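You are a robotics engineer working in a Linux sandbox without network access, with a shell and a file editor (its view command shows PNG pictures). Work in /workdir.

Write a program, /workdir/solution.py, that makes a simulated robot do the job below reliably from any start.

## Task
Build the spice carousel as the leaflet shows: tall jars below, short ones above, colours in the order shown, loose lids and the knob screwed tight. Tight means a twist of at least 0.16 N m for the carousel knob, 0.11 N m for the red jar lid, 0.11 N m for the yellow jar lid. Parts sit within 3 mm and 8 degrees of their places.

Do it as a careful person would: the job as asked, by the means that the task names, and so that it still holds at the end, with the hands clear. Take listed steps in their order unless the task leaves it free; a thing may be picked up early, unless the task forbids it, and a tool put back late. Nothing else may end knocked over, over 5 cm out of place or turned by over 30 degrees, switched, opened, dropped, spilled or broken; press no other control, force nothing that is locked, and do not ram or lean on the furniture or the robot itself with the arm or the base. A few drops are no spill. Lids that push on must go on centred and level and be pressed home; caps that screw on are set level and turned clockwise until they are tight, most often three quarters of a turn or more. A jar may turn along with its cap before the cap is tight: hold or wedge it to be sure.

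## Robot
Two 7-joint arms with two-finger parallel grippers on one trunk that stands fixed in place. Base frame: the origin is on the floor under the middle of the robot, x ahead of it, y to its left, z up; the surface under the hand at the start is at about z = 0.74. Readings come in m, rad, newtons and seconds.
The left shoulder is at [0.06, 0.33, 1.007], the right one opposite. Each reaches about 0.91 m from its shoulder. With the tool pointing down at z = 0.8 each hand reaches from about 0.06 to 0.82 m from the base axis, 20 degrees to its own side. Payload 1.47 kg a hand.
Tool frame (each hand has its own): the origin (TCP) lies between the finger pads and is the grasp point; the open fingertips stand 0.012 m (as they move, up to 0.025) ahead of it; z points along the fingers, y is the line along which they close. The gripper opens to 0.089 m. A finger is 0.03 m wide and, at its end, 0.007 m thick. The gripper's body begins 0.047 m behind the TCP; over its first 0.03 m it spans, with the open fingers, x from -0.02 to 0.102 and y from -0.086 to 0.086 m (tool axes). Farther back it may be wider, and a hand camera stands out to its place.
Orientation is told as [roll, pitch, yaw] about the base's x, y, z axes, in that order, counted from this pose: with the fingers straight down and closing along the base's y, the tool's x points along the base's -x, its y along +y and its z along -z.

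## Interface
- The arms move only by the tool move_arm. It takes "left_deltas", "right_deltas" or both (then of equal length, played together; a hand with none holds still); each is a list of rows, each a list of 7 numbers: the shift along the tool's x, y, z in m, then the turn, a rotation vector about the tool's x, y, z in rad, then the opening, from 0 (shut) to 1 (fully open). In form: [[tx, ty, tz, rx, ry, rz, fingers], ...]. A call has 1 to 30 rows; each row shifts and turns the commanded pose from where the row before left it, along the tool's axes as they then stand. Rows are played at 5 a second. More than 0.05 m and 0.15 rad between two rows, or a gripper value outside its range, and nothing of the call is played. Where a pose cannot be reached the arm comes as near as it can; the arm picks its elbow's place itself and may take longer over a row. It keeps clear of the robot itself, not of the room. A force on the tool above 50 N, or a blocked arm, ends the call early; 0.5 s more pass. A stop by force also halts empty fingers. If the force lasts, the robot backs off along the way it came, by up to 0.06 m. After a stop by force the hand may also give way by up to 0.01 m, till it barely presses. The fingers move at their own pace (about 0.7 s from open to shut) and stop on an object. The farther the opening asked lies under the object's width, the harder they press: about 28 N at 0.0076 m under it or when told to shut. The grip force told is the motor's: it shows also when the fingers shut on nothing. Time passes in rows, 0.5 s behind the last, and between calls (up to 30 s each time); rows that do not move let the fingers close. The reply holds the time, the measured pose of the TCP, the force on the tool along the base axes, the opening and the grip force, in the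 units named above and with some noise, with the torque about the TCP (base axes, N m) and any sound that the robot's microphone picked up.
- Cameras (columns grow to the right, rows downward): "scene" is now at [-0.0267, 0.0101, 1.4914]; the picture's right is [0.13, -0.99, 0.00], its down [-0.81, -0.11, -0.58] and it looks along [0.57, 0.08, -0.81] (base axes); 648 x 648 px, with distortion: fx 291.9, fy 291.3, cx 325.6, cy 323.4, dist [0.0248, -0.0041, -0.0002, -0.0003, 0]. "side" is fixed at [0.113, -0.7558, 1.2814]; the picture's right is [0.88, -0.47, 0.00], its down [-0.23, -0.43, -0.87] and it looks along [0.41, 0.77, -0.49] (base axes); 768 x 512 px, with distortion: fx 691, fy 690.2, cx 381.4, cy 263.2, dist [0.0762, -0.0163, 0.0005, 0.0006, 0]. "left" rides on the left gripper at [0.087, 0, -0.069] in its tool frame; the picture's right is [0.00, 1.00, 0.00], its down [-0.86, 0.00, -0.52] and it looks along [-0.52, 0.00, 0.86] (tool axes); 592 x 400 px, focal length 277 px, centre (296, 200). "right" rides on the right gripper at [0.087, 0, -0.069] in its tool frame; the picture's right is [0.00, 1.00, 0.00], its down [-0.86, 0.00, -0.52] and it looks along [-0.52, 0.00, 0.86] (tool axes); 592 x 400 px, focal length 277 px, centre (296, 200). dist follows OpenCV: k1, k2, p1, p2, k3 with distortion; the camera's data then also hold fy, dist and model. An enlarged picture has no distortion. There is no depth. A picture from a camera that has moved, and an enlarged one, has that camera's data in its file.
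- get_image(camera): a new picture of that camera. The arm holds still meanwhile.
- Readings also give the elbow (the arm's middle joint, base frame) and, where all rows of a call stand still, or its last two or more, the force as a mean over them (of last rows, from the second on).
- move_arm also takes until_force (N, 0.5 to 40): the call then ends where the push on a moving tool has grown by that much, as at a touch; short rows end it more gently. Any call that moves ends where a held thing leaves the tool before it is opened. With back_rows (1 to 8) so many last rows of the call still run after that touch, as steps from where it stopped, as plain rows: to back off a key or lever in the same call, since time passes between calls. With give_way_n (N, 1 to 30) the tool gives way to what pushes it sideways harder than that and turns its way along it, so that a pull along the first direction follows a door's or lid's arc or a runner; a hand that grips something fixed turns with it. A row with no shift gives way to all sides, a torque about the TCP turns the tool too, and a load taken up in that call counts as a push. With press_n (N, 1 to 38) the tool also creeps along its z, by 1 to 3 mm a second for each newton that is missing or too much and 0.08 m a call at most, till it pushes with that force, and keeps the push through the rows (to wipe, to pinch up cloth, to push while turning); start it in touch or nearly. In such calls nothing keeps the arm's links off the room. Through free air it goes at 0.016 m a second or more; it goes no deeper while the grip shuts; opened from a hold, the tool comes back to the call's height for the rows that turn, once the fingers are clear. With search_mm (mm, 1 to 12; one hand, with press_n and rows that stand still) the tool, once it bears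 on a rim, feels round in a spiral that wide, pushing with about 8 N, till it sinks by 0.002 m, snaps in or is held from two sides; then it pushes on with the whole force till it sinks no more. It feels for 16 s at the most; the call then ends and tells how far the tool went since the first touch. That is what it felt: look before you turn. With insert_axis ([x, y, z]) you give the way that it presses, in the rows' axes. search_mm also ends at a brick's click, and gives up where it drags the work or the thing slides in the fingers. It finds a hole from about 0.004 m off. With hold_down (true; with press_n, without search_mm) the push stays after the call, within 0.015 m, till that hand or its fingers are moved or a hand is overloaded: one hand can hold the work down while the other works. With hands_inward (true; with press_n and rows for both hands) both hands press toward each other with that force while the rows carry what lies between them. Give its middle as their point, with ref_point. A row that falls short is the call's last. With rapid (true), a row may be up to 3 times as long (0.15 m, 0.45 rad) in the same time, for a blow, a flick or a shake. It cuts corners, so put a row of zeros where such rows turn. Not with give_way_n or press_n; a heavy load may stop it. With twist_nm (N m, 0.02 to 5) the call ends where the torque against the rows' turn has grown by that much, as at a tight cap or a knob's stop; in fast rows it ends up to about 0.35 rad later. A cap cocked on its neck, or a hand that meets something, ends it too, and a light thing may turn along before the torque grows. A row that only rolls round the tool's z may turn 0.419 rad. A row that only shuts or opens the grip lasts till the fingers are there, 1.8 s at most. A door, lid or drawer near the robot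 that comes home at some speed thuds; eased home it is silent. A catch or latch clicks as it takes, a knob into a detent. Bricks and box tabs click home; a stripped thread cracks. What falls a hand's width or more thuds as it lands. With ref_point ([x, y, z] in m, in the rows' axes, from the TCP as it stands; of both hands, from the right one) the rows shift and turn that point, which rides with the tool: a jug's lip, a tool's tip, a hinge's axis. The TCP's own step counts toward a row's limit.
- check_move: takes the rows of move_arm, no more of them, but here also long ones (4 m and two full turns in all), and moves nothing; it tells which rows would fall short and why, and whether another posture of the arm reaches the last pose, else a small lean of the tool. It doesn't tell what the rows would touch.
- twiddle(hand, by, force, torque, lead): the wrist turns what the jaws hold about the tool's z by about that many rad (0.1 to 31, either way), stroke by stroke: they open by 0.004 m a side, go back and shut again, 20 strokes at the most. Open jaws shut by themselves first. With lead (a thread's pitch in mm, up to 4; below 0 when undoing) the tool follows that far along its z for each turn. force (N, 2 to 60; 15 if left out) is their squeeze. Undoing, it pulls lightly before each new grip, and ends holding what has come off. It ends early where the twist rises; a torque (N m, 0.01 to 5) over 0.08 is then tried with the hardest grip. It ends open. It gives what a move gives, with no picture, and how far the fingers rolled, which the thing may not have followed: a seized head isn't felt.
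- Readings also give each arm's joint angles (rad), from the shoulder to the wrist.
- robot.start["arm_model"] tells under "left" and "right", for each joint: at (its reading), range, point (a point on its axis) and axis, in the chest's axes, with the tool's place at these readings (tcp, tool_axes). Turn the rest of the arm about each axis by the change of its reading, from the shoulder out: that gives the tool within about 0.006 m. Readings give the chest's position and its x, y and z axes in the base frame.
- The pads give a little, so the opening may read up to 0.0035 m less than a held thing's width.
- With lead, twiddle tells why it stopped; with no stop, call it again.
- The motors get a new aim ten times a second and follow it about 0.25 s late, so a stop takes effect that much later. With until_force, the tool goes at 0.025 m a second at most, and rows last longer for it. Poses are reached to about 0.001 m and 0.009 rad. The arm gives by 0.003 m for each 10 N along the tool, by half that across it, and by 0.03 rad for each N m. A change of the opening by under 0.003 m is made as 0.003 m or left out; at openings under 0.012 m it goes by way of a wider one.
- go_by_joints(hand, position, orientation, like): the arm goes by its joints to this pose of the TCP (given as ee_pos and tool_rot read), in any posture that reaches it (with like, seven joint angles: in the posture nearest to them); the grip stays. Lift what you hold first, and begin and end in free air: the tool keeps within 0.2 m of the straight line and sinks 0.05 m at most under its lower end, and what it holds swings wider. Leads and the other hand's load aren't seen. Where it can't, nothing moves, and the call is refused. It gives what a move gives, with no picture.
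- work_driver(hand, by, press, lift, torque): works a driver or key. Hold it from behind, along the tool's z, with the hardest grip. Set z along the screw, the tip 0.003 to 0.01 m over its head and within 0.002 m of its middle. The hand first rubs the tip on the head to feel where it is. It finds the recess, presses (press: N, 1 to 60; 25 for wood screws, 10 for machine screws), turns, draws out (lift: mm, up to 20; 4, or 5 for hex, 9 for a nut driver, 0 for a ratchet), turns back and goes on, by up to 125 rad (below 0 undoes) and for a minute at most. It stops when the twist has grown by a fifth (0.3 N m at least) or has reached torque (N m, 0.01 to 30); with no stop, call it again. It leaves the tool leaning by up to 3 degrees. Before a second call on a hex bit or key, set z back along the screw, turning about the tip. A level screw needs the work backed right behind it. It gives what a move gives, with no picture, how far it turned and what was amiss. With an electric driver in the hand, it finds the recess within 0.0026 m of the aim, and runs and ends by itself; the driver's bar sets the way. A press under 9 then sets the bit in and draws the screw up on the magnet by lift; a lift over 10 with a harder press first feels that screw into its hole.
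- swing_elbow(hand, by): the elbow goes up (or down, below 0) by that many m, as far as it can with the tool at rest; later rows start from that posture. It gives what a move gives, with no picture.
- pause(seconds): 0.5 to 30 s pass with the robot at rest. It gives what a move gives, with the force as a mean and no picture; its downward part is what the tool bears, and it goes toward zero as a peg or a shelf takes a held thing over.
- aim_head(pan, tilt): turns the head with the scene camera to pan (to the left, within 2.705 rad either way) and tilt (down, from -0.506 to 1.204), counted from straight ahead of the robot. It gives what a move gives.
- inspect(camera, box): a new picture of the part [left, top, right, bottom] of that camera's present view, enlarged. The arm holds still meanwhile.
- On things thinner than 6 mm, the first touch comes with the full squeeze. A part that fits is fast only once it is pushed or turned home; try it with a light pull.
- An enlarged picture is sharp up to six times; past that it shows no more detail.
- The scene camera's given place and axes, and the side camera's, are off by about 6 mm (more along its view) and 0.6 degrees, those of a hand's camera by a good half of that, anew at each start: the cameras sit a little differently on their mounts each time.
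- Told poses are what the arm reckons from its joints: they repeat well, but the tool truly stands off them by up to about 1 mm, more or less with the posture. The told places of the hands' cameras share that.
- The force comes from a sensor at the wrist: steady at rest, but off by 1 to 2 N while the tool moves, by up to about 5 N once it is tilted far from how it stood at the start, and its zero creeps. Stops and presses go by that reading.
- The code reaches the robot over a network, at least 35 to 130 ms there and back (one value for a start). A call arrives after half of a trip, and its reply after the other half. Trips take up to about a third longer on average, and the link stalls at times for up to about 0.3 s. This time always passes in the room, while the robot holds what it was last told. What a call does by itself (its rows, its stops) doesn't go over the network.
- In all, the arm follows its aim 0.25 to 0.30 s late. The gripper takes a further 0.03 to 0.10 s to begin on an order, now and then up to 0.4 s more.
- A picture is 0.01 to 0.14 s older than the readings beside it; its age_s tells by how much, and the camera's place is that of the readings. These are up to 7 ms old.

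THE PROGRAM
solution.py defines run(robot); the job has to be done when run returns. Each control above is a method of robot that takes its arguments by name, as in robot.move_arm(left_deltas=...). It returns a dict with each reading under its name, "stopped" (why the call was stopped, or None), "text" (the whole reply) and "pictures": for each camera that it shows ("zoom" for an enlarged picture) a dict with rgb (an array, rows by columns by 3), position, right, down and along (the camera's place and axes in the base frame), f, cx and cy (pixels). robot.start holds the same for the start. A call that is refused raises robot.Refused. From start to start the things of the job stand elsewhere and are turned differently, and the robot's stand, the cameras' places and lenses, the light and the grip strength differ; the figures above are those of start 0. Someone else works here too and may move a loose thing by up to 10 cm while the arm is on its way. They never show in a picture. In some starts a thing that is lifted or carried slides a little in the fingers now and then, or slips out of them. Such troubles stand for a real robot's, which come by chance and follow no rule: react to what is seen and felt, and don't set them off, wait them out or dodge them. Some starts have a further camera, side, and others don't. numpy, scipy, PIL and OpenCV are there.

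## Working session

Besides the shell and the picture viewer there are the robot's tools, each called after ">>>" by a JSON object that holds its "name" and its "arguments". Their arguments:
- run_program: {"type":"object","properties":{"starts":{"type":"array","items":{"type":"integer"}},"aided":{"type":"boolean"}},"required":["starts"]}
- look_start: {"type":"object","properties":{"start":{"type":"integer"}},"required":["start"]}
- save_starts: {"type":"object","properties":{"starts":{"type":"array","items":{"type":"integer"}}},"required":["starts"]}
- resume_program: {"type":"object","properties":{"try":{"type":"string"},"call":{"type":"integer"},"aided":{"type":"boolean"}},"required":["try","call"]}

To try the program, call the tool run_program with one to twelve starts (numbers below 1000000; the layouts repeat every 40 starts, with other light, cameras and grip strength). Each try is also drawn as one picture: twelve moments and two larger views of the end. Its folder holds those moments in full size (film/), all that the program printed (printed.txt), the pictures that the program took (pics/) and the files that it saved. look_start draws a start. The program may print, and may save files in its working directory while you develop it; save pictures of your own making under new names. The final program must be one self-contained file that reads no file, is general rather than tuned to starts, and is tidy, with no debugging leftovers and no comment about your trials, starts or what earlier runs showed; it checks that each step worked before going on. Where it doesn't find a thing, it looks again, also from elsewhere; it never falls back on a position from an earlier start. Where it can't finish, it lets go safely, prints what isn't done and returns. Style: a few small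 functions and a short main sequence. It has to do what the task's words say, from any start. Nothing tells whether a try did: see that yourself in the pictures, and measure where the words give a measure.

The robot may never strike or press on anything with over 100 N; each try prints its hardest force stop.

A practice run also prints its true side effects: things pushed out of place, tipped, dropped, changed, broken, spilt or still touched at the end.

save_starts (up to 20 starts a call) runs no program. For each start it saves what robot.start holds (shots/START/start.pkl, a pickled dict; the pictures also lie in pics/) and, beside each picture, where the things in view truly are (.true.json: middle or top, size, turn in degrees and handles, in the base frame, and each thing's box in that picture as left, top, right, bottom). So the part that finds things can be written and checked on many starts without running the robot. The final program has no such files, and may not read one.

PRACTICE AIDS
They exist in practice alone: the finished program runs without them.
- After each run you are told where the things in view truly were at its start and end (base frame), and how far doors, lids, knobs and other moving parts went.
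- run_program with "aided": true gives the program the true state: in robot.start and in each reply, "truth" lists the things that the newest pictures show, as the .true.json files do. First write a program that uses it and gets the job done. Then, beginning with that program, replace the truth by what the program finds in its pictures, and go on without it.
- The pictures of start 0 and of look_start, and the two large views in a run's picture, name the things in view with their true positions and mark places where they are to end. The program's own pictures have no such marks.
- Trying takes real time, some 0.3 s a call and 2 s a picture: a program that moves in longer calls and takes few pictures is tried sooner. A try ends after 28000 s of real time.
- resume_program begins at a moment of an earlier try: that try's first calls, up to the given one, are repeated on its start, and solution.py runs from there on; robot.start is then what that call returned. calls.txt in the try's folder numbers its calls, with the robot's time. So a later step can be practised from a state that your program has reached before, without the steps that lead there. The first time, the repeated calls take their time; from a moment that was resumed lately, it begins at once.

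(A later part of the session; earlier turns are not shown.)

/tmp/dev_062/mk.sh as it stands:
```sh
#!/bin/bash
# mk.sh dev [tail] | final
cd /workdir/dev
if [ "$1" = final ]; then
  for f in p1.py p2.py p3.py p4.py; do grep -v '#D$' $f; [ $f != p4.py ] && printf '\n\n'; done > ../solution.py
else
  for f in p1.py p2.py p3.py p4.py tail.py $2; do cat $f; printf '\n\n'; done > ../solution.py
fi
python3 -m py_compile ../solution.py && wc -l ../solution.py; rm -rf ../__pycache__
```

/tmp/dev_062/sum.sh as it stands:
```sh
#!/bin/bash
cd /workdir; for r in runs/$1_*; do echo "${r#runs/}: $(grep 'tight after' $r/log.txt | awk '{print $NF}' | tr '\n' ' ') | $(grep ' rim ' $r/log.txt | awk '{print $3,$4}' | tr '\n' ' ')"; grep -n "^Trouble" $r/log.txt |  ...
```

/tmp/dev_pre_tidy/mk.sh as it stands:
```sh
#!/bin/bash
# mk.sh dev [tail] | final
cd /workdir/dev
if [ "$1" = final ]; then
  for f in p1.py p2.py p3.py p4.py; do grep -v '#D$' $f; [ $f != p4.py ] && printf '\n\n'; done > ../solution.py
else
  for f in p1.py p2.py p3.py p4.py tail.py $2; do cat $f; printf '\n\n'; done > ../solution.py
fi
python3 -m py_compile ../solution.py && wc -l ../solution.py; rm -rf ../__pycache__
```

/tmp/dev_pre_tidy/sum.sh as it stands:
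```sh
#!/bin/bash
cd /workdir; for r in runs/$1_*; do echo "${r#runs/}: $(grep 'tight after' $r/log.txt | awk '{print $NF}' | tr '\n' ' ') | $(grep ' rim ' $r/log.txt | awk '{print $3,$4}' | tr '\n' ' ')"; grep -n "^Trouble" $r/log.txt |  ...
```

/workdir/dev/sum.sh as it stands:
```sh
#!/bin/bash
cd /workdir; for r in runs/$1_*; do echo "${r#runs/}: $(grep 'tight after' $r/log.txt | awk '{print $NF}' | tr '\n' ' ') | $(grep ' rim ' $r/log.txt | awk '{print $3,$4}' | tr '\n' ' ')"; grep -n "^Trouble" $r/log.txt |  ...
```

>>> {"name": "run_program", "arguments": {"starts": [149,150,151,152,153,154,155,156,157,158,159,160]}}

```text
start 149: the program ran to its end; ended at 1868 s after 1206 calls; force stops 0; side effects: none; picture: runs/065_start149/film.png
truly, at the start (base frame, m): carousel foot middle [0.693, -0.004, 0.831], turned -90.0 degrees; glide ring middle [0.536, 0.069, 0.75], turned 106.0 degrees; spacer sleeve middle [0.711, -0.342, 0.781], turned -159.0 degrees; carousel tray middle [0.785, 0.219, 0.761], turned -56.0 degrees; paprika jar middle [0.606, 0.135, 0.787], turned -159.0 degrees; cumin jar middle [0.568, 0.208, 0.787], turned -42.0 degrees; oregano jar middle [0.567, 0.501, 0.761], turned 164.0 degrees; salt jar middle [0.527, 0.363, 0.788], turned 6.0 degrees; pepper jar middle [0.474, 0.101, 0.788], turned -81.0 degrees; garlic jar middle [0.441, 0.262, 0.788], turned 65.0 degrees; carousel tray middle [0.702, -0.219, 0.761], turned -90.0 degrees; chili jar middle [0.57, -0.197, 0.772], turned -146.0 degrees; turmeric jar middle [0.655, -0.376, 0.773], turned 92.0 degrees; coriander jar middle [0.562, -0.123, 0.773], turned -117.0 degrees; thyme jar middle [0.508, -0.451, 0.771], turned 36.0 degrees; cloves jar middle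 [0.465, -0.208, 0.773], turned 9.0 degrees
truly, at the end (base frame, m): carousel foot middle [0.694, -0.004, 0.831], turned -91.0 degrees; glide ring middle [0.694, -0.004, 0.768], turned 165.0 degrees; spacer sleeve middle [0.694, -0.004, 0.837], turned -122.0 degrees; carousel tray middle [0.694, -0.004, 0.787], turned 151.0 degrees; paprika jar middle [0.637, -0.004, 0.818], turned 85.0 degrees; cumin jar middle [0.667, -0.056, 0.818], turned 115.0 degrees; oregano jar middle [0.724, -0.054, 0.819], turned -23.0 degrees; salt jar middle [0.753, -0.004, 0.819], turned -166.0 degrees; pepper jar middle [0.723, 0.046, 0.819], turned -178.0 degrees; garlic jar middle [0.665, 0.046, 0.819], turned -77.0 degrees; carousel tray middle [0.694, -0.005, 0.887], turned 31.0 degrees; chili jar middle [0.635, -0.007, 0.903], turned -48.0 degrees; turmeric jar middle [0.665, -0.055, 0.904], turned -111.0 degrees; coriander jar middle [0.723, -0.055, 0.904], turned -25.0 degrees; thyme jar middle [0.752, -0.005, 0.904], turned 177.0 degrees; cloves jar middle [0.723, 0.046, 0.904], turned 111.0 degrees
DONE troubles 0 resurveys 0

start 150: the program ran to its end; ended at 1908 s after 1207 calls; force stops 0; side effects: none; picture: runs/065_start150/film.png
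truly, at the start (base frame, m): carousel foot middle [0.735, 0.087, 0.831], turned -54.0 degrees; glide ring middle [0.592, 0.122, 0.75], turned -89.0 degrees; spacer sleeve middle [0.704, 0.237, 0.781], turned 87.0 degrees; carousel tray middle [0.767, 0.382, 0.761], turned 50.0 degrees; paprika jar middle [0.542, 0.409, 0.787], turned 154.0 degrees; cumin jar middle [0.49, 0.477, 0.787], turned 9.0 degrees; oregano jar middle [0.475, 0.388, 0.788], turned -179.0 degrees; salt jar middle [0.564, 0.519, 0.788], turned -27.0 degrees; pepper jar middle [0.58, 0.257, 0.788], turned 8.0 degrees; garlic jar middle [0.509, 0.321, 0.788], turned 133.0 degrees; carousel tray middle [0.736, -0.13, 0.761], turned -89.0 degrees; chili jar middle [0.524, -0.247, 0.772], turned 166.0 degrees; turmeric jar middle [0.591, -0.221, 0.773], turned 90.0 degrees; coriander jar middle [0.491, -0.154, 0.773], turned 75.0 degrees; thyme jar middle [0.615, -0.308, 0.773], turned -106.0 degrees; cloves jar middle [0.515, -0.318, 0.773], turned 80.0 degrees
truly, at the end (base frame, m): carousel foot middle [0.735, 0.086, 0.831], turned -54.0 degrees; glide ring middle [0.735, 0.086, 0.768], turned 178.0 degrees; spacer sleeve middle [0.735, 0.086, 0.837], turned 67.0 degrees; carousel tray middle [0.734, 0.086, 0.787], turned -61.0 degrees; paprika jar middle [0.683, 0.059, 0.818], turned 174.0 degrees; cumin jar middle [0.734, 0.029, 0.818], turned 75.0 degrees; oregano jar middle [0.785, 0.057, 0.819], turned 39.0 degrees; salt jar middle [0.785, 0.115, 0.819], turned 175.0 degrees; pepper jar middle [0.736, 0.143, 0.819], turned -89.0 degrees; garlic jar middle [0.685, 0.117, 0.819], turned 11.0 degrees; carousel tray middle [0.735, 0.087, 0.887], turned -180.0 degrees; chili jar middle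 [0.685, 0.058, 0.903], turned 66.0 degrees; turmeric jar middle [0.737, 0.028, 0.904], turned -6.0 degrees; coriander jar middle [0.786, 0.057, 0.904], turned -9.0 degrees; thyme jar middle [0.786, 0.116, 0.904], turned 156.0 degrees; cloves jar middle [0.736, 0.144, 0.904], turned 13.0 degrees
DONE troubles 0 resurveys 1

start 151: the program ran to its end; ended at 1843 s after 1167 calls; force stops 0; side effects: none; picture: runs/065_start151/film.png
truly, at the start (base frame, m): carousel foot middle [0.671, 0.001, 0.831], turned -91.0 degrees; glide ring middle [0.542, 0.043, 0.75], turned -91.0 degrees; spacer sleeve middle [0.557, -0.311, 0.781], turned 119.0 degrees; carousel tray middle [0.745, 0.199, 0.761], turned -5.0 degrees; paprika jar middle [0.451, 0.241, 0.787], turned 26.0 degrees; cumin jar middle [0.545, 0.317, 0.787], turned -35.0 degrees; oregano jar middle [0.653, 0.391, 0.788], turned -142.0 degrees; salt jar middle [0.461, 0.365, 0.788], turned -136.0 degrees; pepper jar middle [0.577, 0.513, 0.761], turned -6.0 degrees; garlic jar middle [0.54, 0.19, 0.788], turned 178.0 degrees; carousel tray middle [0.679, -0.214, 0.761], turned -91.0 degrees; chili jar middle [0.568, -0.368, 0.772], turned -99.0 degrees; turmeric jar middle [0.534, -0.237, 0.773], turned -138.0 degrees; coriander jar middle [0.54, -0.117, 0.773], turned -118.0 degrees; thyme jar middle [0.646, -0.344, 0.773], turned 118.0 degrees; cloves jar middle [0.417, -0.24, 0.773], turned -106.0 degrees
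truly, at the end (base frame, m): carousel foot middle [0.671, 0.001, 0.831], turned -91.0 degrees; glide ring middle [0.672, 0.001, 0.768], turned 152.0 degrees; spacer sleeve middle [0.672, 0.002, 0.837], turned 144.0 degrees; carousel tray middle [0.672, 0.001, 0.787], turned 119.0 degrees; paprika jar middle [0.623, 0.03, 0.818], turned -74.0 degrees; cumin jar middle [0.621, -0.028, 0.818], turned 82.0 degrees; oregano jar middle [0.671, -0.058, 0.819], turned -44.0 degrees; salt jar middle [0.721, -0.029, 0.819], turned -57.0 degrees; pepper jar middle [0.722, 0.029, 0.819], turned 18.0 degrees; garlic jar middle [0.674, 0.059, 0.819], turned -39.0 degrees; carousel tray middle [0.672, 0.001, 0.887], turned -62.0 degrees; chili jar middle [0.623, 0.032, 0.903], turned -21.0 degrees; turmeric jar middle [0.622, -0.026, 0.904], turned -87.0 degrees; coriander jar middle [0.67, -0.057, 0.904], turned -68.0 degrees; thyme jar middle [0.721, -0.028, 0.904], turned 155.0 degrees; cloves jar middle [0.724, 0.028, 0.904], turned -80.0 degrees
DONE troubles 0 resurveys 1

start 152: the program ran to its end; ended at 1677 s after 1071 calls; force stops 0; side effects: none; picture: runs/065_start152/film.png
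truly, at the start (base frame, m): carousel foot middle [0.691, -0.043, 0.831], turned -87.0 degrees; glide ring middle [0.475, 0.026, 0.75], turned -67.0 degrees; spacer sleeve middle [0.537, -0.092, 0.781], turned 148.0 degrees; carousel tray middle [0.69, 0.173, 0.761], turned -87.0 degrees; paprika jar middle [0.531, 0.233, 0.787], turned 169.0 degrees; cumin jar middle [0.536, 0.126, 0.787], turned 4.0 degrees; oregano jar middle [0.625, 0.348, 0.788], turned -29.0 degrees; salt jar middle [0.54, 0.342, 0.788], turned 108.0 degrees; pepper jar middle [0.433, 0.118, 0.788], turned 86.0 degrees; garlic jar middle [0.466, 0.345, 0.788], turned 40.0 degrees; carousel tray middle [0.719, -0.275, 0.761], turned 91.0 degrees; chili jar middle [0.572, -0.249, 0.772], turned 98.0 degrees; turmeric jar middle [0.459, -0.375, 0.773], turned 69.0 degrees; coriander jar middle [0.568, -0.169, 0.773], turned -114.0 degrees; thyme jar middle [0.639, -0.434, 0.773], turned 157.0 degrees; cloves jar middle [0.474, -0.286, 0.773], turned 180.0 degrees
truly, at the end (base frame, m): carousel foot middle [0.692, -0.043, 0.831], turned -87.0 degrees; spacer sleeve middle [0.692, -0.043, 0.837], turned 152.0 degrees; carousel tray middle [0.692, -0.043, 0.787], turned 127.0 degrees; paprika jar middle [0.639, -0.021, 0.818], turned 14.0 degrees; cumin jar middle [0.645, -0.079, 0.818], turned 173.0 degrees; oregano jar middle [0.7, -0.101, 0.819], turned 151.0 degrees; salt jar middle [0.746, -0.065, 0.819], turned -84.0 degrees; pepper jar middle [0.738, -0.007, 0.819], turned -54.0 degrees; garlic jar middle [0.686, 0.015, 0.819], turned -111.0 degrees; carousel tray middle [0.692, -0.043, 0.887], turned 126.0 degrees; chili jar middle [0.64, -0.019, 0.903], turned 170.0 degrees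; turmeric jar middle [0.646, -0.078, 0.904], turned 128.0 degrees; coriander jar middle [0.699, -0.1, 0.904], turned -40.0 degrees; thyme jar middle [0.746, -0.066, 0.904], turned -142.0 degrees; cloves jar middle [0.74, -0.009, 0.904], turned -147.0 degrees; ginger jar middle [0.685, 0.014, 0.904], turned -157.0 degrees
DONE troubles 1 resurveys 1

start 153: the program ran to its end; ended at 1666 s after 1104 calls; force stops 0; side effects: none; picture: runs/065_start153/film.png
truly, at the start (base frame, m): carousel foot middle [0.63, 0.041, 0.831], turned -91.0 degrees; glide ring middle [0.492, 0.056, 0.75], turned -57.0 degrees; spacer sleeve middle [0.436, 0.023, 0.781], turned 177.0 degrees; carousel tray middle [0.678, 0.281, 0.761], turned 18.0 degrees; paprika jar middle [0.493, 0.383, 0.787], turned 154.0 degrees; cumin jar middle [0.502, 0.164, 0.787], turned 94.0 degrees; oregano jar middle [0.501, 0.233, 0.788], turned 74.0 degrees; salt jar middle [0.4, 0.387, 0.788], turned 165.0 degrees; pepper jar middle [0.533, 0.54, 0.761], turned 175.0 degrees; garlic jar middle [0.386, 0.296, 0.788], turned -37.0 degrees; carousel tray middle [0.636, -0.174, 0.761], turned -91.0 degrees; chili jar middle [0.497, -0.156, 0.772], turned 94.0 degrees; turmeric jar middle [0.567, -0.368, 0.773], turned -172.0 degrees; coriander jar middle [0.478, -0.063, 0.773], turned 97.0 degrees; thyme jar middle [0.437, -0.365, 0.773], turned -30.0 degrees; cloves jar middle [0.416, -0.195, 0.773], turned 131.0 degrees
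truly, at the end (base frame, m): carousel foot middle [0.63, 0.041, 0.831], turned -91.0 degrees; glide ring middle [0.63, 0.04, 0.768], turned -74.0 degrees; spacer sleeve middle [0.631, 0.041, 0.837], turned 141.0 degrees; carousel tray middle [0.63, 0.04, 0.787], turned 178.0 degrees; paprika jar middle [0.581, 0.071, 0.818], turned 37.0 degrees; cumin jar middle [0.579, 0.012, 0.818], turned 144.0 degrees; oregano jar middle [0.629, -0.019, 0.819], turned -161.0 degrees; salt jar middle [0.681, 0.01, 0.819], turned -67.0 degrees; pepper jar middle [0.682, 0.068, 0.819], turned -168.0 degrees; garlic jar middle [0.633, 0.099, 0.819], turned 131.0 degrees; carousel tray middle [0.631, 0.042, 0.887], turned 118.0 degrees; chili jar middle [0.582, 0.072, 0.903], turned -82.0 degrees; turmeric jar middle [0.58, 0.013, 0.904], turned 90.0 degrees; coriander jar middle [0.629, -0.017, 0.904], turned -76.0 degrees; thyme jar middle [0.681, 0.011, 0.904], turned -143.0 degrees; cloves jar middle [0.682, 0.068, 0.904], turned -28.0 degrees
DONE troubles 0 resurveys 0

start 154: the program ran to its end; ended at 1922 s after 1275 calls; force stops 0; side effects: none; picture: runs/065_start154/film.png
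truly, at the start (base frame, m): carousel foot middle [0.774, 0.093, 0.831], turned -89.0 degrees; glide ring middle [0.558, 0.15, 0.75], turned 130.0 degrees; spacer sleeve middle [0.509, -0.036, 0.781], turned 115.0 degrees; carousel tray middle [0.845, 0.316, 0.761], turned -159.0 degrees; paprika jar middle [0.61, 0.588, 0.761], turned 7.0 degrees; cumin jar middle [0.643, 0.211, 0.787], turned 96.0 degrees; oregano jar middle [0.546, 0.516, 0.788], turned 86.0 degrees; salt jar middle [0.717, 0.468, 0.788], turned 173.0 degrees; pepper jar middle [0.622, 0.141, 0.788], turned 4.0 degrees; garlic jar middle [0.677, 0.276, 0.788], turned -159.0 degrees; carousel tray middle [0.786, -0.122, 0.761], turned -89.0 degrees; chili jar middle [0.66, -0.184, 0.772], turned -101.0 degrees; turmeric jar middle [0.533, -0.288, 0.773], turned -135.0 degrees; coriander jar middle [0.645, -0.029, 0.773], turned -116.0 degrees; thyme jar middle [0.613, -0.297, 0.773], turned 169.0 degrees; cloves jar middle [0.584, -0.166, 0.773], turned -55.0 degrees
truly, at the end (base frame, m): carousel foot middle [0.774, 0.093, 0.831], turned -90.0 degrees; glide ring middle [0.774, 0.094, 0.768], turned -154.0 degrees; spacer sleeve middle [0.774, 0.093, 0.837], turned 133.0 degrees; carousel tray middle [0.774, 0.093, 0.787], turned -30.0 degrees; paprika jar middle [0.716, 0.093, 0.818], turned 88.0 degrees; cumin jar middle [0.746, 0.042, 0.818], turned 174.0 degrees; oregano jar middle [0.802, 0.042, 0.819], turned -177.0 degrees; salt jar middle [0.832, 0.093, 0.819], turned -29.0 degrees; pepper jar middle [0.804, 0.143, 0.819], turned 162.0 degrees; garlic jar middle [0.745, 0.142, 0.819], turned -152.0 degrees; carousel tray middle [0.774, 0.093, 0.887], turned 27.0 degrees; chili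 jar middle [0.717, 0.096, 0.903], turned 59.0 degrees; turmeric jar middle [0.742, 0.045, 0.904], turned -26.0 degrees; coriander jar middle [0.802, 0.042, 0.904], turned -7.0 degrees; thyme jar middle [0.832, 0.091, 0.904], turned -59.0 degrees; cloves jar middle [0.806, 0.143, 0.904], turned 97.0 degrees
DONE troubles 0 resurveys 1

start 155: the program ran to its end; ended at 1796 s after 1149 calls; force stops 0; side effects: none; picture: runs/065_start155/film.png
truly, at the start (base frame, m): carousel foot middle [0.739, -0.054, 0.831], turned 75.0 degrees; glide ring middle [0.6, -0.067, 0.75], turned -87.0 degrees; spacer sleeve middle [0.605, -0.147, 0.781], turned -87.0 degrees; carousel tray middle [0.751, 0.202, 0.761], turned -114.0 degrees; paprika jar middle [0.564, 0.239, 0.787], turned 40.0 degrees; cumin jar middle [0.6, -0.005, 0.787], turned -21.0 degrees; oregano jar middle [0.493, 0.309, 0.788], turned 110.0 degrees; salt jar middle [0.46, 0.228, 0.788], turned 37.0 degrees; pepper jar middle [0.476, -0.136, 0.788], turned 162.0 degrees; garlic jar middle [0.513, 0.159, 0.788], turned -106.0 degrees; carousel tray middle [0.754, -0.314, 0.761], turned -87.0 degrees; chili jar middle [0.613, -0.306, 0.772], turned 98.0 degrees; turmeric jar middle [0.6, -0.428, 0.773], turned 59.0 degrees; coriander jar middle [0.609, -0.227, 0.773], turned -114.0 degrees; thyme jar middle [0.697, -0.48, 0.773], turned 135.0 degrees; cloves jar middle [0.495, -0.476, 0.773], turned -40.0 degrees
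truly, at the end (base frame, m): carousel foot middle [0.739, -0.054, 0.831], turned 76.0 degrees; glide ring middle [0.739, -0.054, 0.768], turned 90.0 degrees; spacer sleeve middle [0.738, -0.054, 0.837], turned -90.0 degrees; carousel tray middle [0.739, -0.054, 0.787], turned 91.0 degrees; paprika jar middle [0.68, -0.054, 0.818], turned 61.0 degrees; cumin jar middle [0.712, -0.105, 0.818], turned 65.0 degrees; oregano jar middle [0.77, -0.103, 0.819], turned -55.0 degrees; salt jar middle [0.797, -0.052, 0.819], turned -128.0 degrees; pepper jar middle [0.768, -0.003, 0.819], turned 34.0 degrees; garlic jar middle [0.709, -0.004, 0.819], turned 142.0 degrees; carousel tray middle [0.738, -0.054, 0.887], turned -90.0 degrees; chili jar middle [0.681, -0.054, 0.903], turned 90.0 degrees; turmeric jar middle [0.71, -0.105, 0.904], turned 52.0 degrees; coriander jar middle [0.768, -0.103, 0.904], turned -121.0 degrees; thyme jar middle [0.796, -0.054, 0.904], turned 97.0 degrees; cloves jar middle [0.767, -0.003, 0.904], turned -23.0 degrees
DONE troubles 0 resurveys 1

start 156: the program ran to its end; ended at 1857 s after 1174 calls; force stops 0; side effects: none; picture: runs/065_start156/film.png
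truly, at the start (base frame, m): carousel foot middle [0.71, 0.003, 0.831], turned -90.0 degrees; glide ring middle [0.517, 0.065, 0.75], turned 41.0 degrees; spacer sleeve middle [0.464, -0.25, 0.781], turned -3.0 degrees; carousel tray middle [0.759, 0.202, 0.761], turned 165.0 degrees; paprika jar middle [0.704, 0.365, 0.787], turned 127.0 degrees; cumin jar middle [0.592, 0.186, 0.787], turned 75.0 degrees; oregano jar middle [0.555, 0.501, 0.78], turned -74.0 degrees; salt jar middle [0.466, 0.369, 0.788], turned -14.0 degrees; pepper jar middle [0.5, 0.163, 0.788], turned 132.0 degrees; garlic jar middle [0.5, 0.243, 0.788], turned 132.0 degrees; carousel tray middle [0.72, -0.212, 0.761], turned -90.0 degrees; chili jar middle [0.496, -0.163, 0.772], turned -68.0 degrees; turmeric jar middle [0.469, -0.335, 0.773], turned 26.0 degrees; coriander jar middle [0.539, -0.012, 0.773], turned 30.0 degrees; thyme jar middle [0.579, -0.306, 0.773], turned 18.0 degrees; cloves jar middle [0.586, -0.228, 0.773], turned 65.0 degrees
truly, at the end (base frame, m): carousel foot middle [0.71, 0.003, 0.831], turned -90.0 degrees; glide ring middle [0.71, 0.003, 0.768], turned 18.0 degrees; spacer sleeve middle [0.71, 0.003, 0.837], turned 44.0 degrees; carousel tray middle [0.71, 0.003, 0.787], turned 4.0 degrees; paprika jar middle [0.661, -0.029, 0.818], turned -8.0 degrees; cumin jar middle [0.714, -0.056, 0.818], turned -96.0 degrees; oregano jar middle [0.762, -0.023, 0.819], turned 7.0 degrees; salt jar middle [0.758, 0.034, 0.819], turned 148.0 degrees; pepper jar middle [0.707, 0.06, 0.819], turned -7.0 degrees; garlic jar middle [0.658, 0.028, 0.819], turned 115.0 degrees; carousel tray middle [0.71, 0.002, 0.887], turned 65.0 degrees; chili jar middle [0.662,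 -0.032, 0.903], turned 66.0 degrees; turmeric jar middle [0.715, -0.057, 0.904], turned -163.0 degrees; coriander jar middle [0.762, -0.022, 0.904], turned 156.0 degrees; thyme jar middle [0.756, 0.035, 0.904], turned 148.0 degrees; cloves jar middle [0.705, 0.059, 0.904], turned -149.0 degrees
DONE troubles 0 resurveys 0

start 157: the program ran to its end; ended at 1647 s after 1040 calls; force stops 0; side effects: none; picture: runs/065_start157/film.png
truly, at the start (base frame, m): carousel foot middle [0.697, -0.041, 0.831], turned -92.0 degrees; glide ring middle [0.568, 0.005, 0.75], turned -92.0 degrees; spacer sleeve middle [0.535, -0.078, 0.781], turned 41.0 degrees; carousel tray middle [0.715, 0.21, 0.761], turned 89.0 degrees; paprika jar middle [0.549, 0.218, 0.787], turned 5.0 degrees; cumin jar middle [0.577, 0.145, 0.787], turned -24.0 degrees; oregano jar middle [0.492, 0.377, 0.788], turned -46.0 degrees; salt jar middle [0.577, 0.354, 0.788], turned -72.0 degrees; pepper jar middle [0.48, 0.134, 0.788], turned 6.0 degrees; garlic jar middle [0.471, 0.243, 0.788], turned 119.0 degrees; carousel tray middle [0.698, -0.256, 0.761], turned -92.0 degrees; chili jar middle [0.56, -0.268, 0.772], turned -79.0 degrees; turmeric jar middle [0.426, -0.374, 0.773], turned -94.0 degrees; coriander jar middle [0.517, -0.197, 0.773], turned -131.0 degrees; thyme jar middle [0.493, -0.449, 0.773], turned 134.0 degrees; cloves jar middle [0.491, -0.266, 0.773], turned -85.0 degrees
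truly, at the end (base frame, m): carousel foot middle [0.697, -0.041, 0.831], turned -93.0 degrees; glide ring middle [0.697, -0.04, 0.768], turned 106.0 degrees; spacer sleeve middle [0.697, -0.041, 0.837], turned 13.0 degrees; carousel tray middle [0.697, -0.041, 0.787], turned -4.0 degrees; paprika jar middle [0.648, -0.01, 0.818], turned -80.0 degrees; cumin jar middle [0.645, -0.068, 0.818], turned -110.0 degrees; oregano jar middle [0.694, -0.099, 0.819], turned 33.0 degrees; salt jar middle [0.746, -0.073, 0.819], turned 159.0 degrees; pepper jar middle [0.748, -0.015, 0.819], turned -107.0 degrees; garlic jar middle [0.7, 0.017, 0.819], turned 11.0 degrees; carousel tray middle [0.698, -0.041, 0.887], turned 118.0 degrees; chili jar middle [0.649, -0.01, 0.903], turned 136.0 degrees; turmeric jar middle [0.647, -0.067, 0.904], turned 116.0 degrees; coriander jar middle [0.697, -0.099, 0.904], turned 64.0 degrees; thyme jar middle [0.748, -0.071, 0.904], turned 49.0 degrees; cloves jar middle [0.75, -0.013, 0.904], turned 117.0 degrees
DONE troubles 0 resurveys 0

start 158: the program ran to its end; ended at 1745 s after 1142 calls; force stops 0; side effects: none; picture: runs/065_start158/film.png
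truly, at the start (base frame, m): carousel foot middle [0.665, -0.027, 0.831], turned -89.0 degrees; glide ring middle [0.508, -0.031, 0.75], turned -100.0 degrees; spacer sleeve middle [0.619, 0.145, 0.781], turned 130.0 degrees; carousel tray middle [0.7, 0.297, 0.761], turned -158.0 degrees; paprika jar middle [0.466, 0.292, 0.787], turned 150.0 degrees; cumin jar middle [0.426, 0.363, 0.787], turned 25.0 degrees; oregano jar middle [0.53, 0.32, 0.788], turned -4.0 degrees; salt jar middle [0.55, 0.383, 0.788], turned -105.0 degrees; pepper jar middle [0.49, 0.139, 0.788], turned 101.0 degrees; garlic jar middle [0.407, 0.157, 0.788], turned -23.0 degrees; carousel tray middle [0.679, -0.242, 0.761], turned -89.0 degrees; chili jar middle [0.525, -0.218, 0.772], turned 108.0 degrees; turmeric jar middle [0.664, -0.385, 0.773], turned 180.0 degrees; coriander jar middle [0.556, -0.316, 0.773], turned 93.0 degrees; thyme jar middle [0.585, -0.397, 0.773], turned -59.0 degrees; cloves jar middle [0.426, -0.337, 0.773], turned -81.0 degrees
truly, at the end (base frame, m): carousel foot middle [0.712, -0.053, 0.831], turned -90.0 degrees; glide ring middle [0.712, -0.053, 0.768], turned 76.0 degrees; spacer sleeve middle [0.713, -0.053, 0.837], turned 134.0 degrees; carousel tray middle [0.712, -0.054, 0.787], turned 120.0 degrees; paprika jar middle [0.662, -0.025, 0.818], turned 49.0 degrees; cumin jar middle [0.661, -0.083, 0.818], turned -47.0 degrees; oregano jar middle [0.714, -0.112, 0.819], turned 110.0 degrees; salt jar middle [0.763, -0.082, 0.819], turned 53.0 degrees; pepper jar middle [0.761, -0.026, 0.819], turned -8.0 degrees; garlic jar middle [0.712, 0.004, 0.819], turned -97.0 degrees; carousel tray middle [0.713, -0.053, 0.887], turned -121.0 degrees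; chili jar middle [0.663, -0.023, 0.903], turned 113.0 degrees; turmeric jar middle [0.662, -0.08, 0.904], turned 112.0 degrees; coriander jar middle [0.713, -0.111, 0.904], turned 56.0 degrees; thyme jar middle [0.763, -0.082, 0.904], turned -36.0 degrees; cloves jar middle [0.763, -0.024, 0.904], turned -93.0 degrees
DONE troubles 1 resurveys 1

start 159: the program ran to its end; ended at 1834 s after 1217 calls; force stops 0; side effects: none; picture: runs/065_start159/film.png
truly, at the start (base frame, m): carousel foot middle [0.72, 0.085, 0.831], turned -89.0 degrees; glide ring middle [0.589, 0.122, 0.75], turned -89.0 degrees; spacer sleeve middle [0.594, 0.056, 0.781], turned 123.0 degrees; carousel tray middle [0.767, 0.344, 0.761], turned 43.0 degrees; paprika jar middle [0.587, 0.317, 0.787], turned -132.0 degrees; cumin jar middle [0.538, 0.392, 0.787], turned -21.0 degrees; oregano jar middle [0.561, 0.517, 0.788], turned -18.0 degrees; salt jar middle [0.488, 0.471, 0.788], turned 156.0 degrees; pepper jar middle [0.507, 0.24, 0.788], turned 133.0 degrees; garlic jar middle [0.505, 0.32, 0.788], turned 133.0 degrees; carousel tray middle [0.734, -0.13, 0.761], turned -89.0 degrees; chili jar middle [0.594, -0.118, 0.772], turned 96.0 degrees; turmeric jar middle [0.517, -0.24, 0.773], turned -153.0 degrees; coriander jar middle [0.698, -0.26, 0.773], turned -52.0 degrees; thyme jar middle [0.616, -0.235, 0.773], turned -87.0 degrees; cloves jar middle [0.515, -0.16, 0.773], turned 133.0 degrees
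truly, at the end (base frame, m): carousel foot middle [0.77, 0.089, 0.831], turned -89.0 degrees; glide ring middle [0.77, 0.09, 0.768], turned 60.0 degrees; spacer sleeve middle [0.77, 0.089, 0.837], turned 136.0 degrees; carousel tray middle [0.771, 0.089, 0.787], turned 136.0 degrees; paprika jar middle [0.715, 0.104, 0.818], turned 177.0 degrees; cumin jar middle [0.732, 0.048, 0.818], turned 77.0 degrees; oregano jar middle [0.787, 0.034, 0.819], turned 65.0 degrees; salt jar middle [0.827, 0.076, 0.819], turned -133.0 degrees; pepper jar middle [0.812, 0.13, 0.819], turned 5.0 degrees; garlic jar middle [0.754, 0.144, 0.819], turned 68.0 degrees; carousel tray middle [0.771, 0.09, 0.887], turned -103.0 degrees; chili jar middle [0.715, 0.104, 0.903], turned 58.0 degrees; turmeric jar middle [0.731, 0.048, 0.904], turned -176.0 degrees; coriander jar middle [0.788, 0.035, 0.904], turned -72.0 degrees; thyme jar middle [0.828, 0.077, 0.904], turned -105.0 degrees; cloves jar middle [0.81, 0.133, 0.904], turned 158.0 degrees
DONE troubles 1 resurveys 1

start 160: the program ran to its end; ended at 2006 s after 1296 calls; force stops 0; side effects: none; picture: runs/065_start160/film.png
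truly, at the start (base frame, m): carousel foot middle [0.624, 0.089, 0.831], turned -89.0 degrees; glide ring middle [0.493, 0.097, 0.75], turned -4.0 degrees; spacer sleeve middle [0.489, -0.17, 0.781], turned -43.0 degrees; carousel tray middle [0.725, 0.326, 0.761], turned 62.0 degrees; paprika jar middle [0.449, 0.333, 0.787], turned 84.0 degrees; cumin jar middle [0.566, 0.226, 0.787], turned -80.0 degrees; oregano jar middle [0.576, 0.486, 0.788], turned -152.0 degrees; salt jar middle [0.429, 0.483, 0.788], turned -24.0 degrees; pepper jar middle [0.374, 0.3, 0.788], turned -123.0 degrees; garlic jar middle [0.362, 0.399, 0.788], turned -132.0 degrees; carousel tray middle [0.637, -0.126, 0.761], turned -89.0 degrees; chili jar middle [0.579, -0.289, 0.772], turned -140.0 degrees; turmeric jar middle [0.387, -0.243, 0.773], turned -52.0 degrees; coriander jar middle [0.495, -0.033, 0.773], turned -116.0 degrees; thyme jar middle [0.488, -0.268, 0.773], turned -148.0 degrees; cloves jar middle [0.417, -0.154, 0.773], turned 133.0 degrees
truly, at the end (base frame, m): carousel foot middle [0.623, 0.088, 0.831], turned -89.0 degrees; glide ring middle [0.624, 0.088, 0.768], turned 58.0 degrees; spacer sleeve middle [0.623, 0.088, 0.837], turned -57.0 degrees; carousel tray middle [0.624, 0.089, 0.787], turned -136.0 degrees; paprika jar middle [0.568, 0.075, 0.818], turned 104.0 degrees; cumin jar middle [0.609, 0.032, 0.818], turned 83.0 degrees; oregano jar middle [0.664, 0.048, 0.819], turned -17.0 degrees; salt jar middle [0.68, 0.102, 0.819], turned 95.0 degrees; pepper jar middle [0.641, 0.144, 0.819], turned 43.0 degrees; garlic jar middle [0.584, 0.13, 0.819], turned 85.0 degrees; carousel tray middle [0.623, 0.089, 0.887], turned 165.0 degrees; chili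 jar middle [0.566, 0.075, 0.903], turned 118.0 degrees; turmeric jar middle [0.608, 0.032, 0.904], turned -144.0 degrees; coriander jar middle [0.663, 0.048, 0.904], turned 115.0 degrees; thyme jar middle [0.679, 0.105, 0.904], turned 131.0 degrees; cloves jar middle [0.637, 0.144, 0.904], turned 8.0 degrees
DONE troubles 2 resurveys 3
```

```bash
cd /workdir; dev/sum.sh 065
```

```text
065_start149: 6.32 6.32 6.36 37.39  | False -3.8 
065_start150: 6.76 6.31 6.33 37.78  | False -4.7 
065_start151: 6.31 6.38 6.31 38.45  | False -5.5 
065_start152: 6.32 6.3 6.31 37.32  | False -7.3 
143:Trouble:  in row 2 (right hand): the held thing left the tool; 
065_start153: 6.3 6.35 6.32 37.41  | False -4.5 
065_start154: 6.33 6.33 6.41 37.64  | False -3.8 
065_start155: 6.3 6.31 6.3 37.27  | False -4.8 
065_start156: 6.34 6.31 6.35 37.38  | False -3.3 
065_start157: 6.31 6.3 6.31 37.64  | False -5.1 
065_start158: 6.33 6.32 6.36 37.43  | False -3.7 
3:Trouble: the wood foot isn't where it should be
065_start159: 6.31 6.3 6.37 37.53  | False -4.1 
3:Trouble: the wood foot isn't where it should be
065_start160: 6.35 6.34 6.34 37.87  | False -5.3 
246:Trouble:  in row 8 (right hand): the held thing left the tool; 
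256:Trouble:  in row 16 (right hand): the held thing left the tool; 
```

View /workdir/runs/065_start160/film.png

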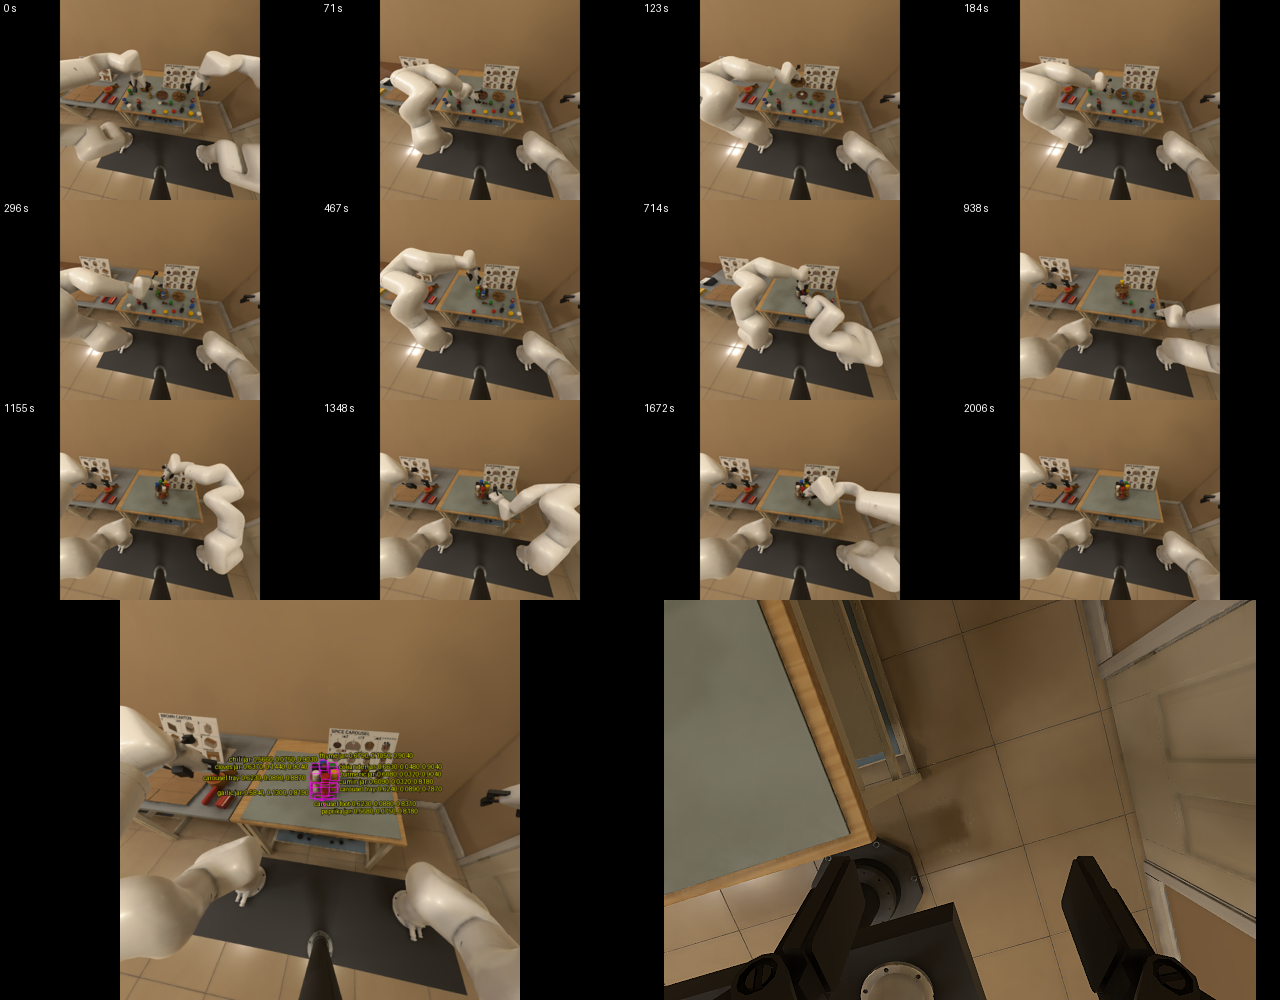

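```bash
cd /workdir/dev; ./mk.sh final; python3 lint.py; cp ../solution.py /tmp/final_b.py; grep -n '" rim\|rim' p4.py | head; grep -h ' rim ' ../runs/064_*/log.txt | head -3
```

```text
1756 ../solution.py
attrs stored never loaded set()
unused top run
[(37, 'fit'), (27, 'lower'), (26, 'leaflet_steps'), (25, 'steady'), (24, 'search'), (24, 'crews'), (23, 'turn_tray'), (23, 'take'), (23, 'screw_lid'), (22, 'attempt'), (21, 'screw_knob'), (20, 'edges')] 176
long lines []
314 samples.append(np.log(view.sample(view.image, view.project(seen)[None])[0] / view.camera.mat))
344 gx, gy = (cv2.Sobel(cv2.log(image + 15), -1, *d, scale=0.125) for d in ((0, 1), (1, 0)))
1701 print(f"Trouble: {trouble}")
1750 return print(f"Not done: nothing is built, since {trouble}")
1756 print("Not done:", ", ".join(dict.fromkeys(name for name, *_ in steps)))
241:    if jar.kind == "short":                                   # only on the pocket's rim do the fingers clear the lid
244:            raise Trouble(f"the hand doesn't find the rim round the {jar}")
246:        log("   rim", bool(arm.readings["stopped"]), round((arm.pose[0][2] - pose[0][2]) * 1000, 1), arm["ft_force"], arm.gap)  #D
[798/97]    rim False -4.4 [-2.3 -0.7 -0.7] 0.0465
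[1062/154]    rim False -5.4 [ 1.5 -0.1  1.4] 0.0455
[1065/159]    rim False -3.7 [-0.3 -0.7 -0.3] 0.046
```

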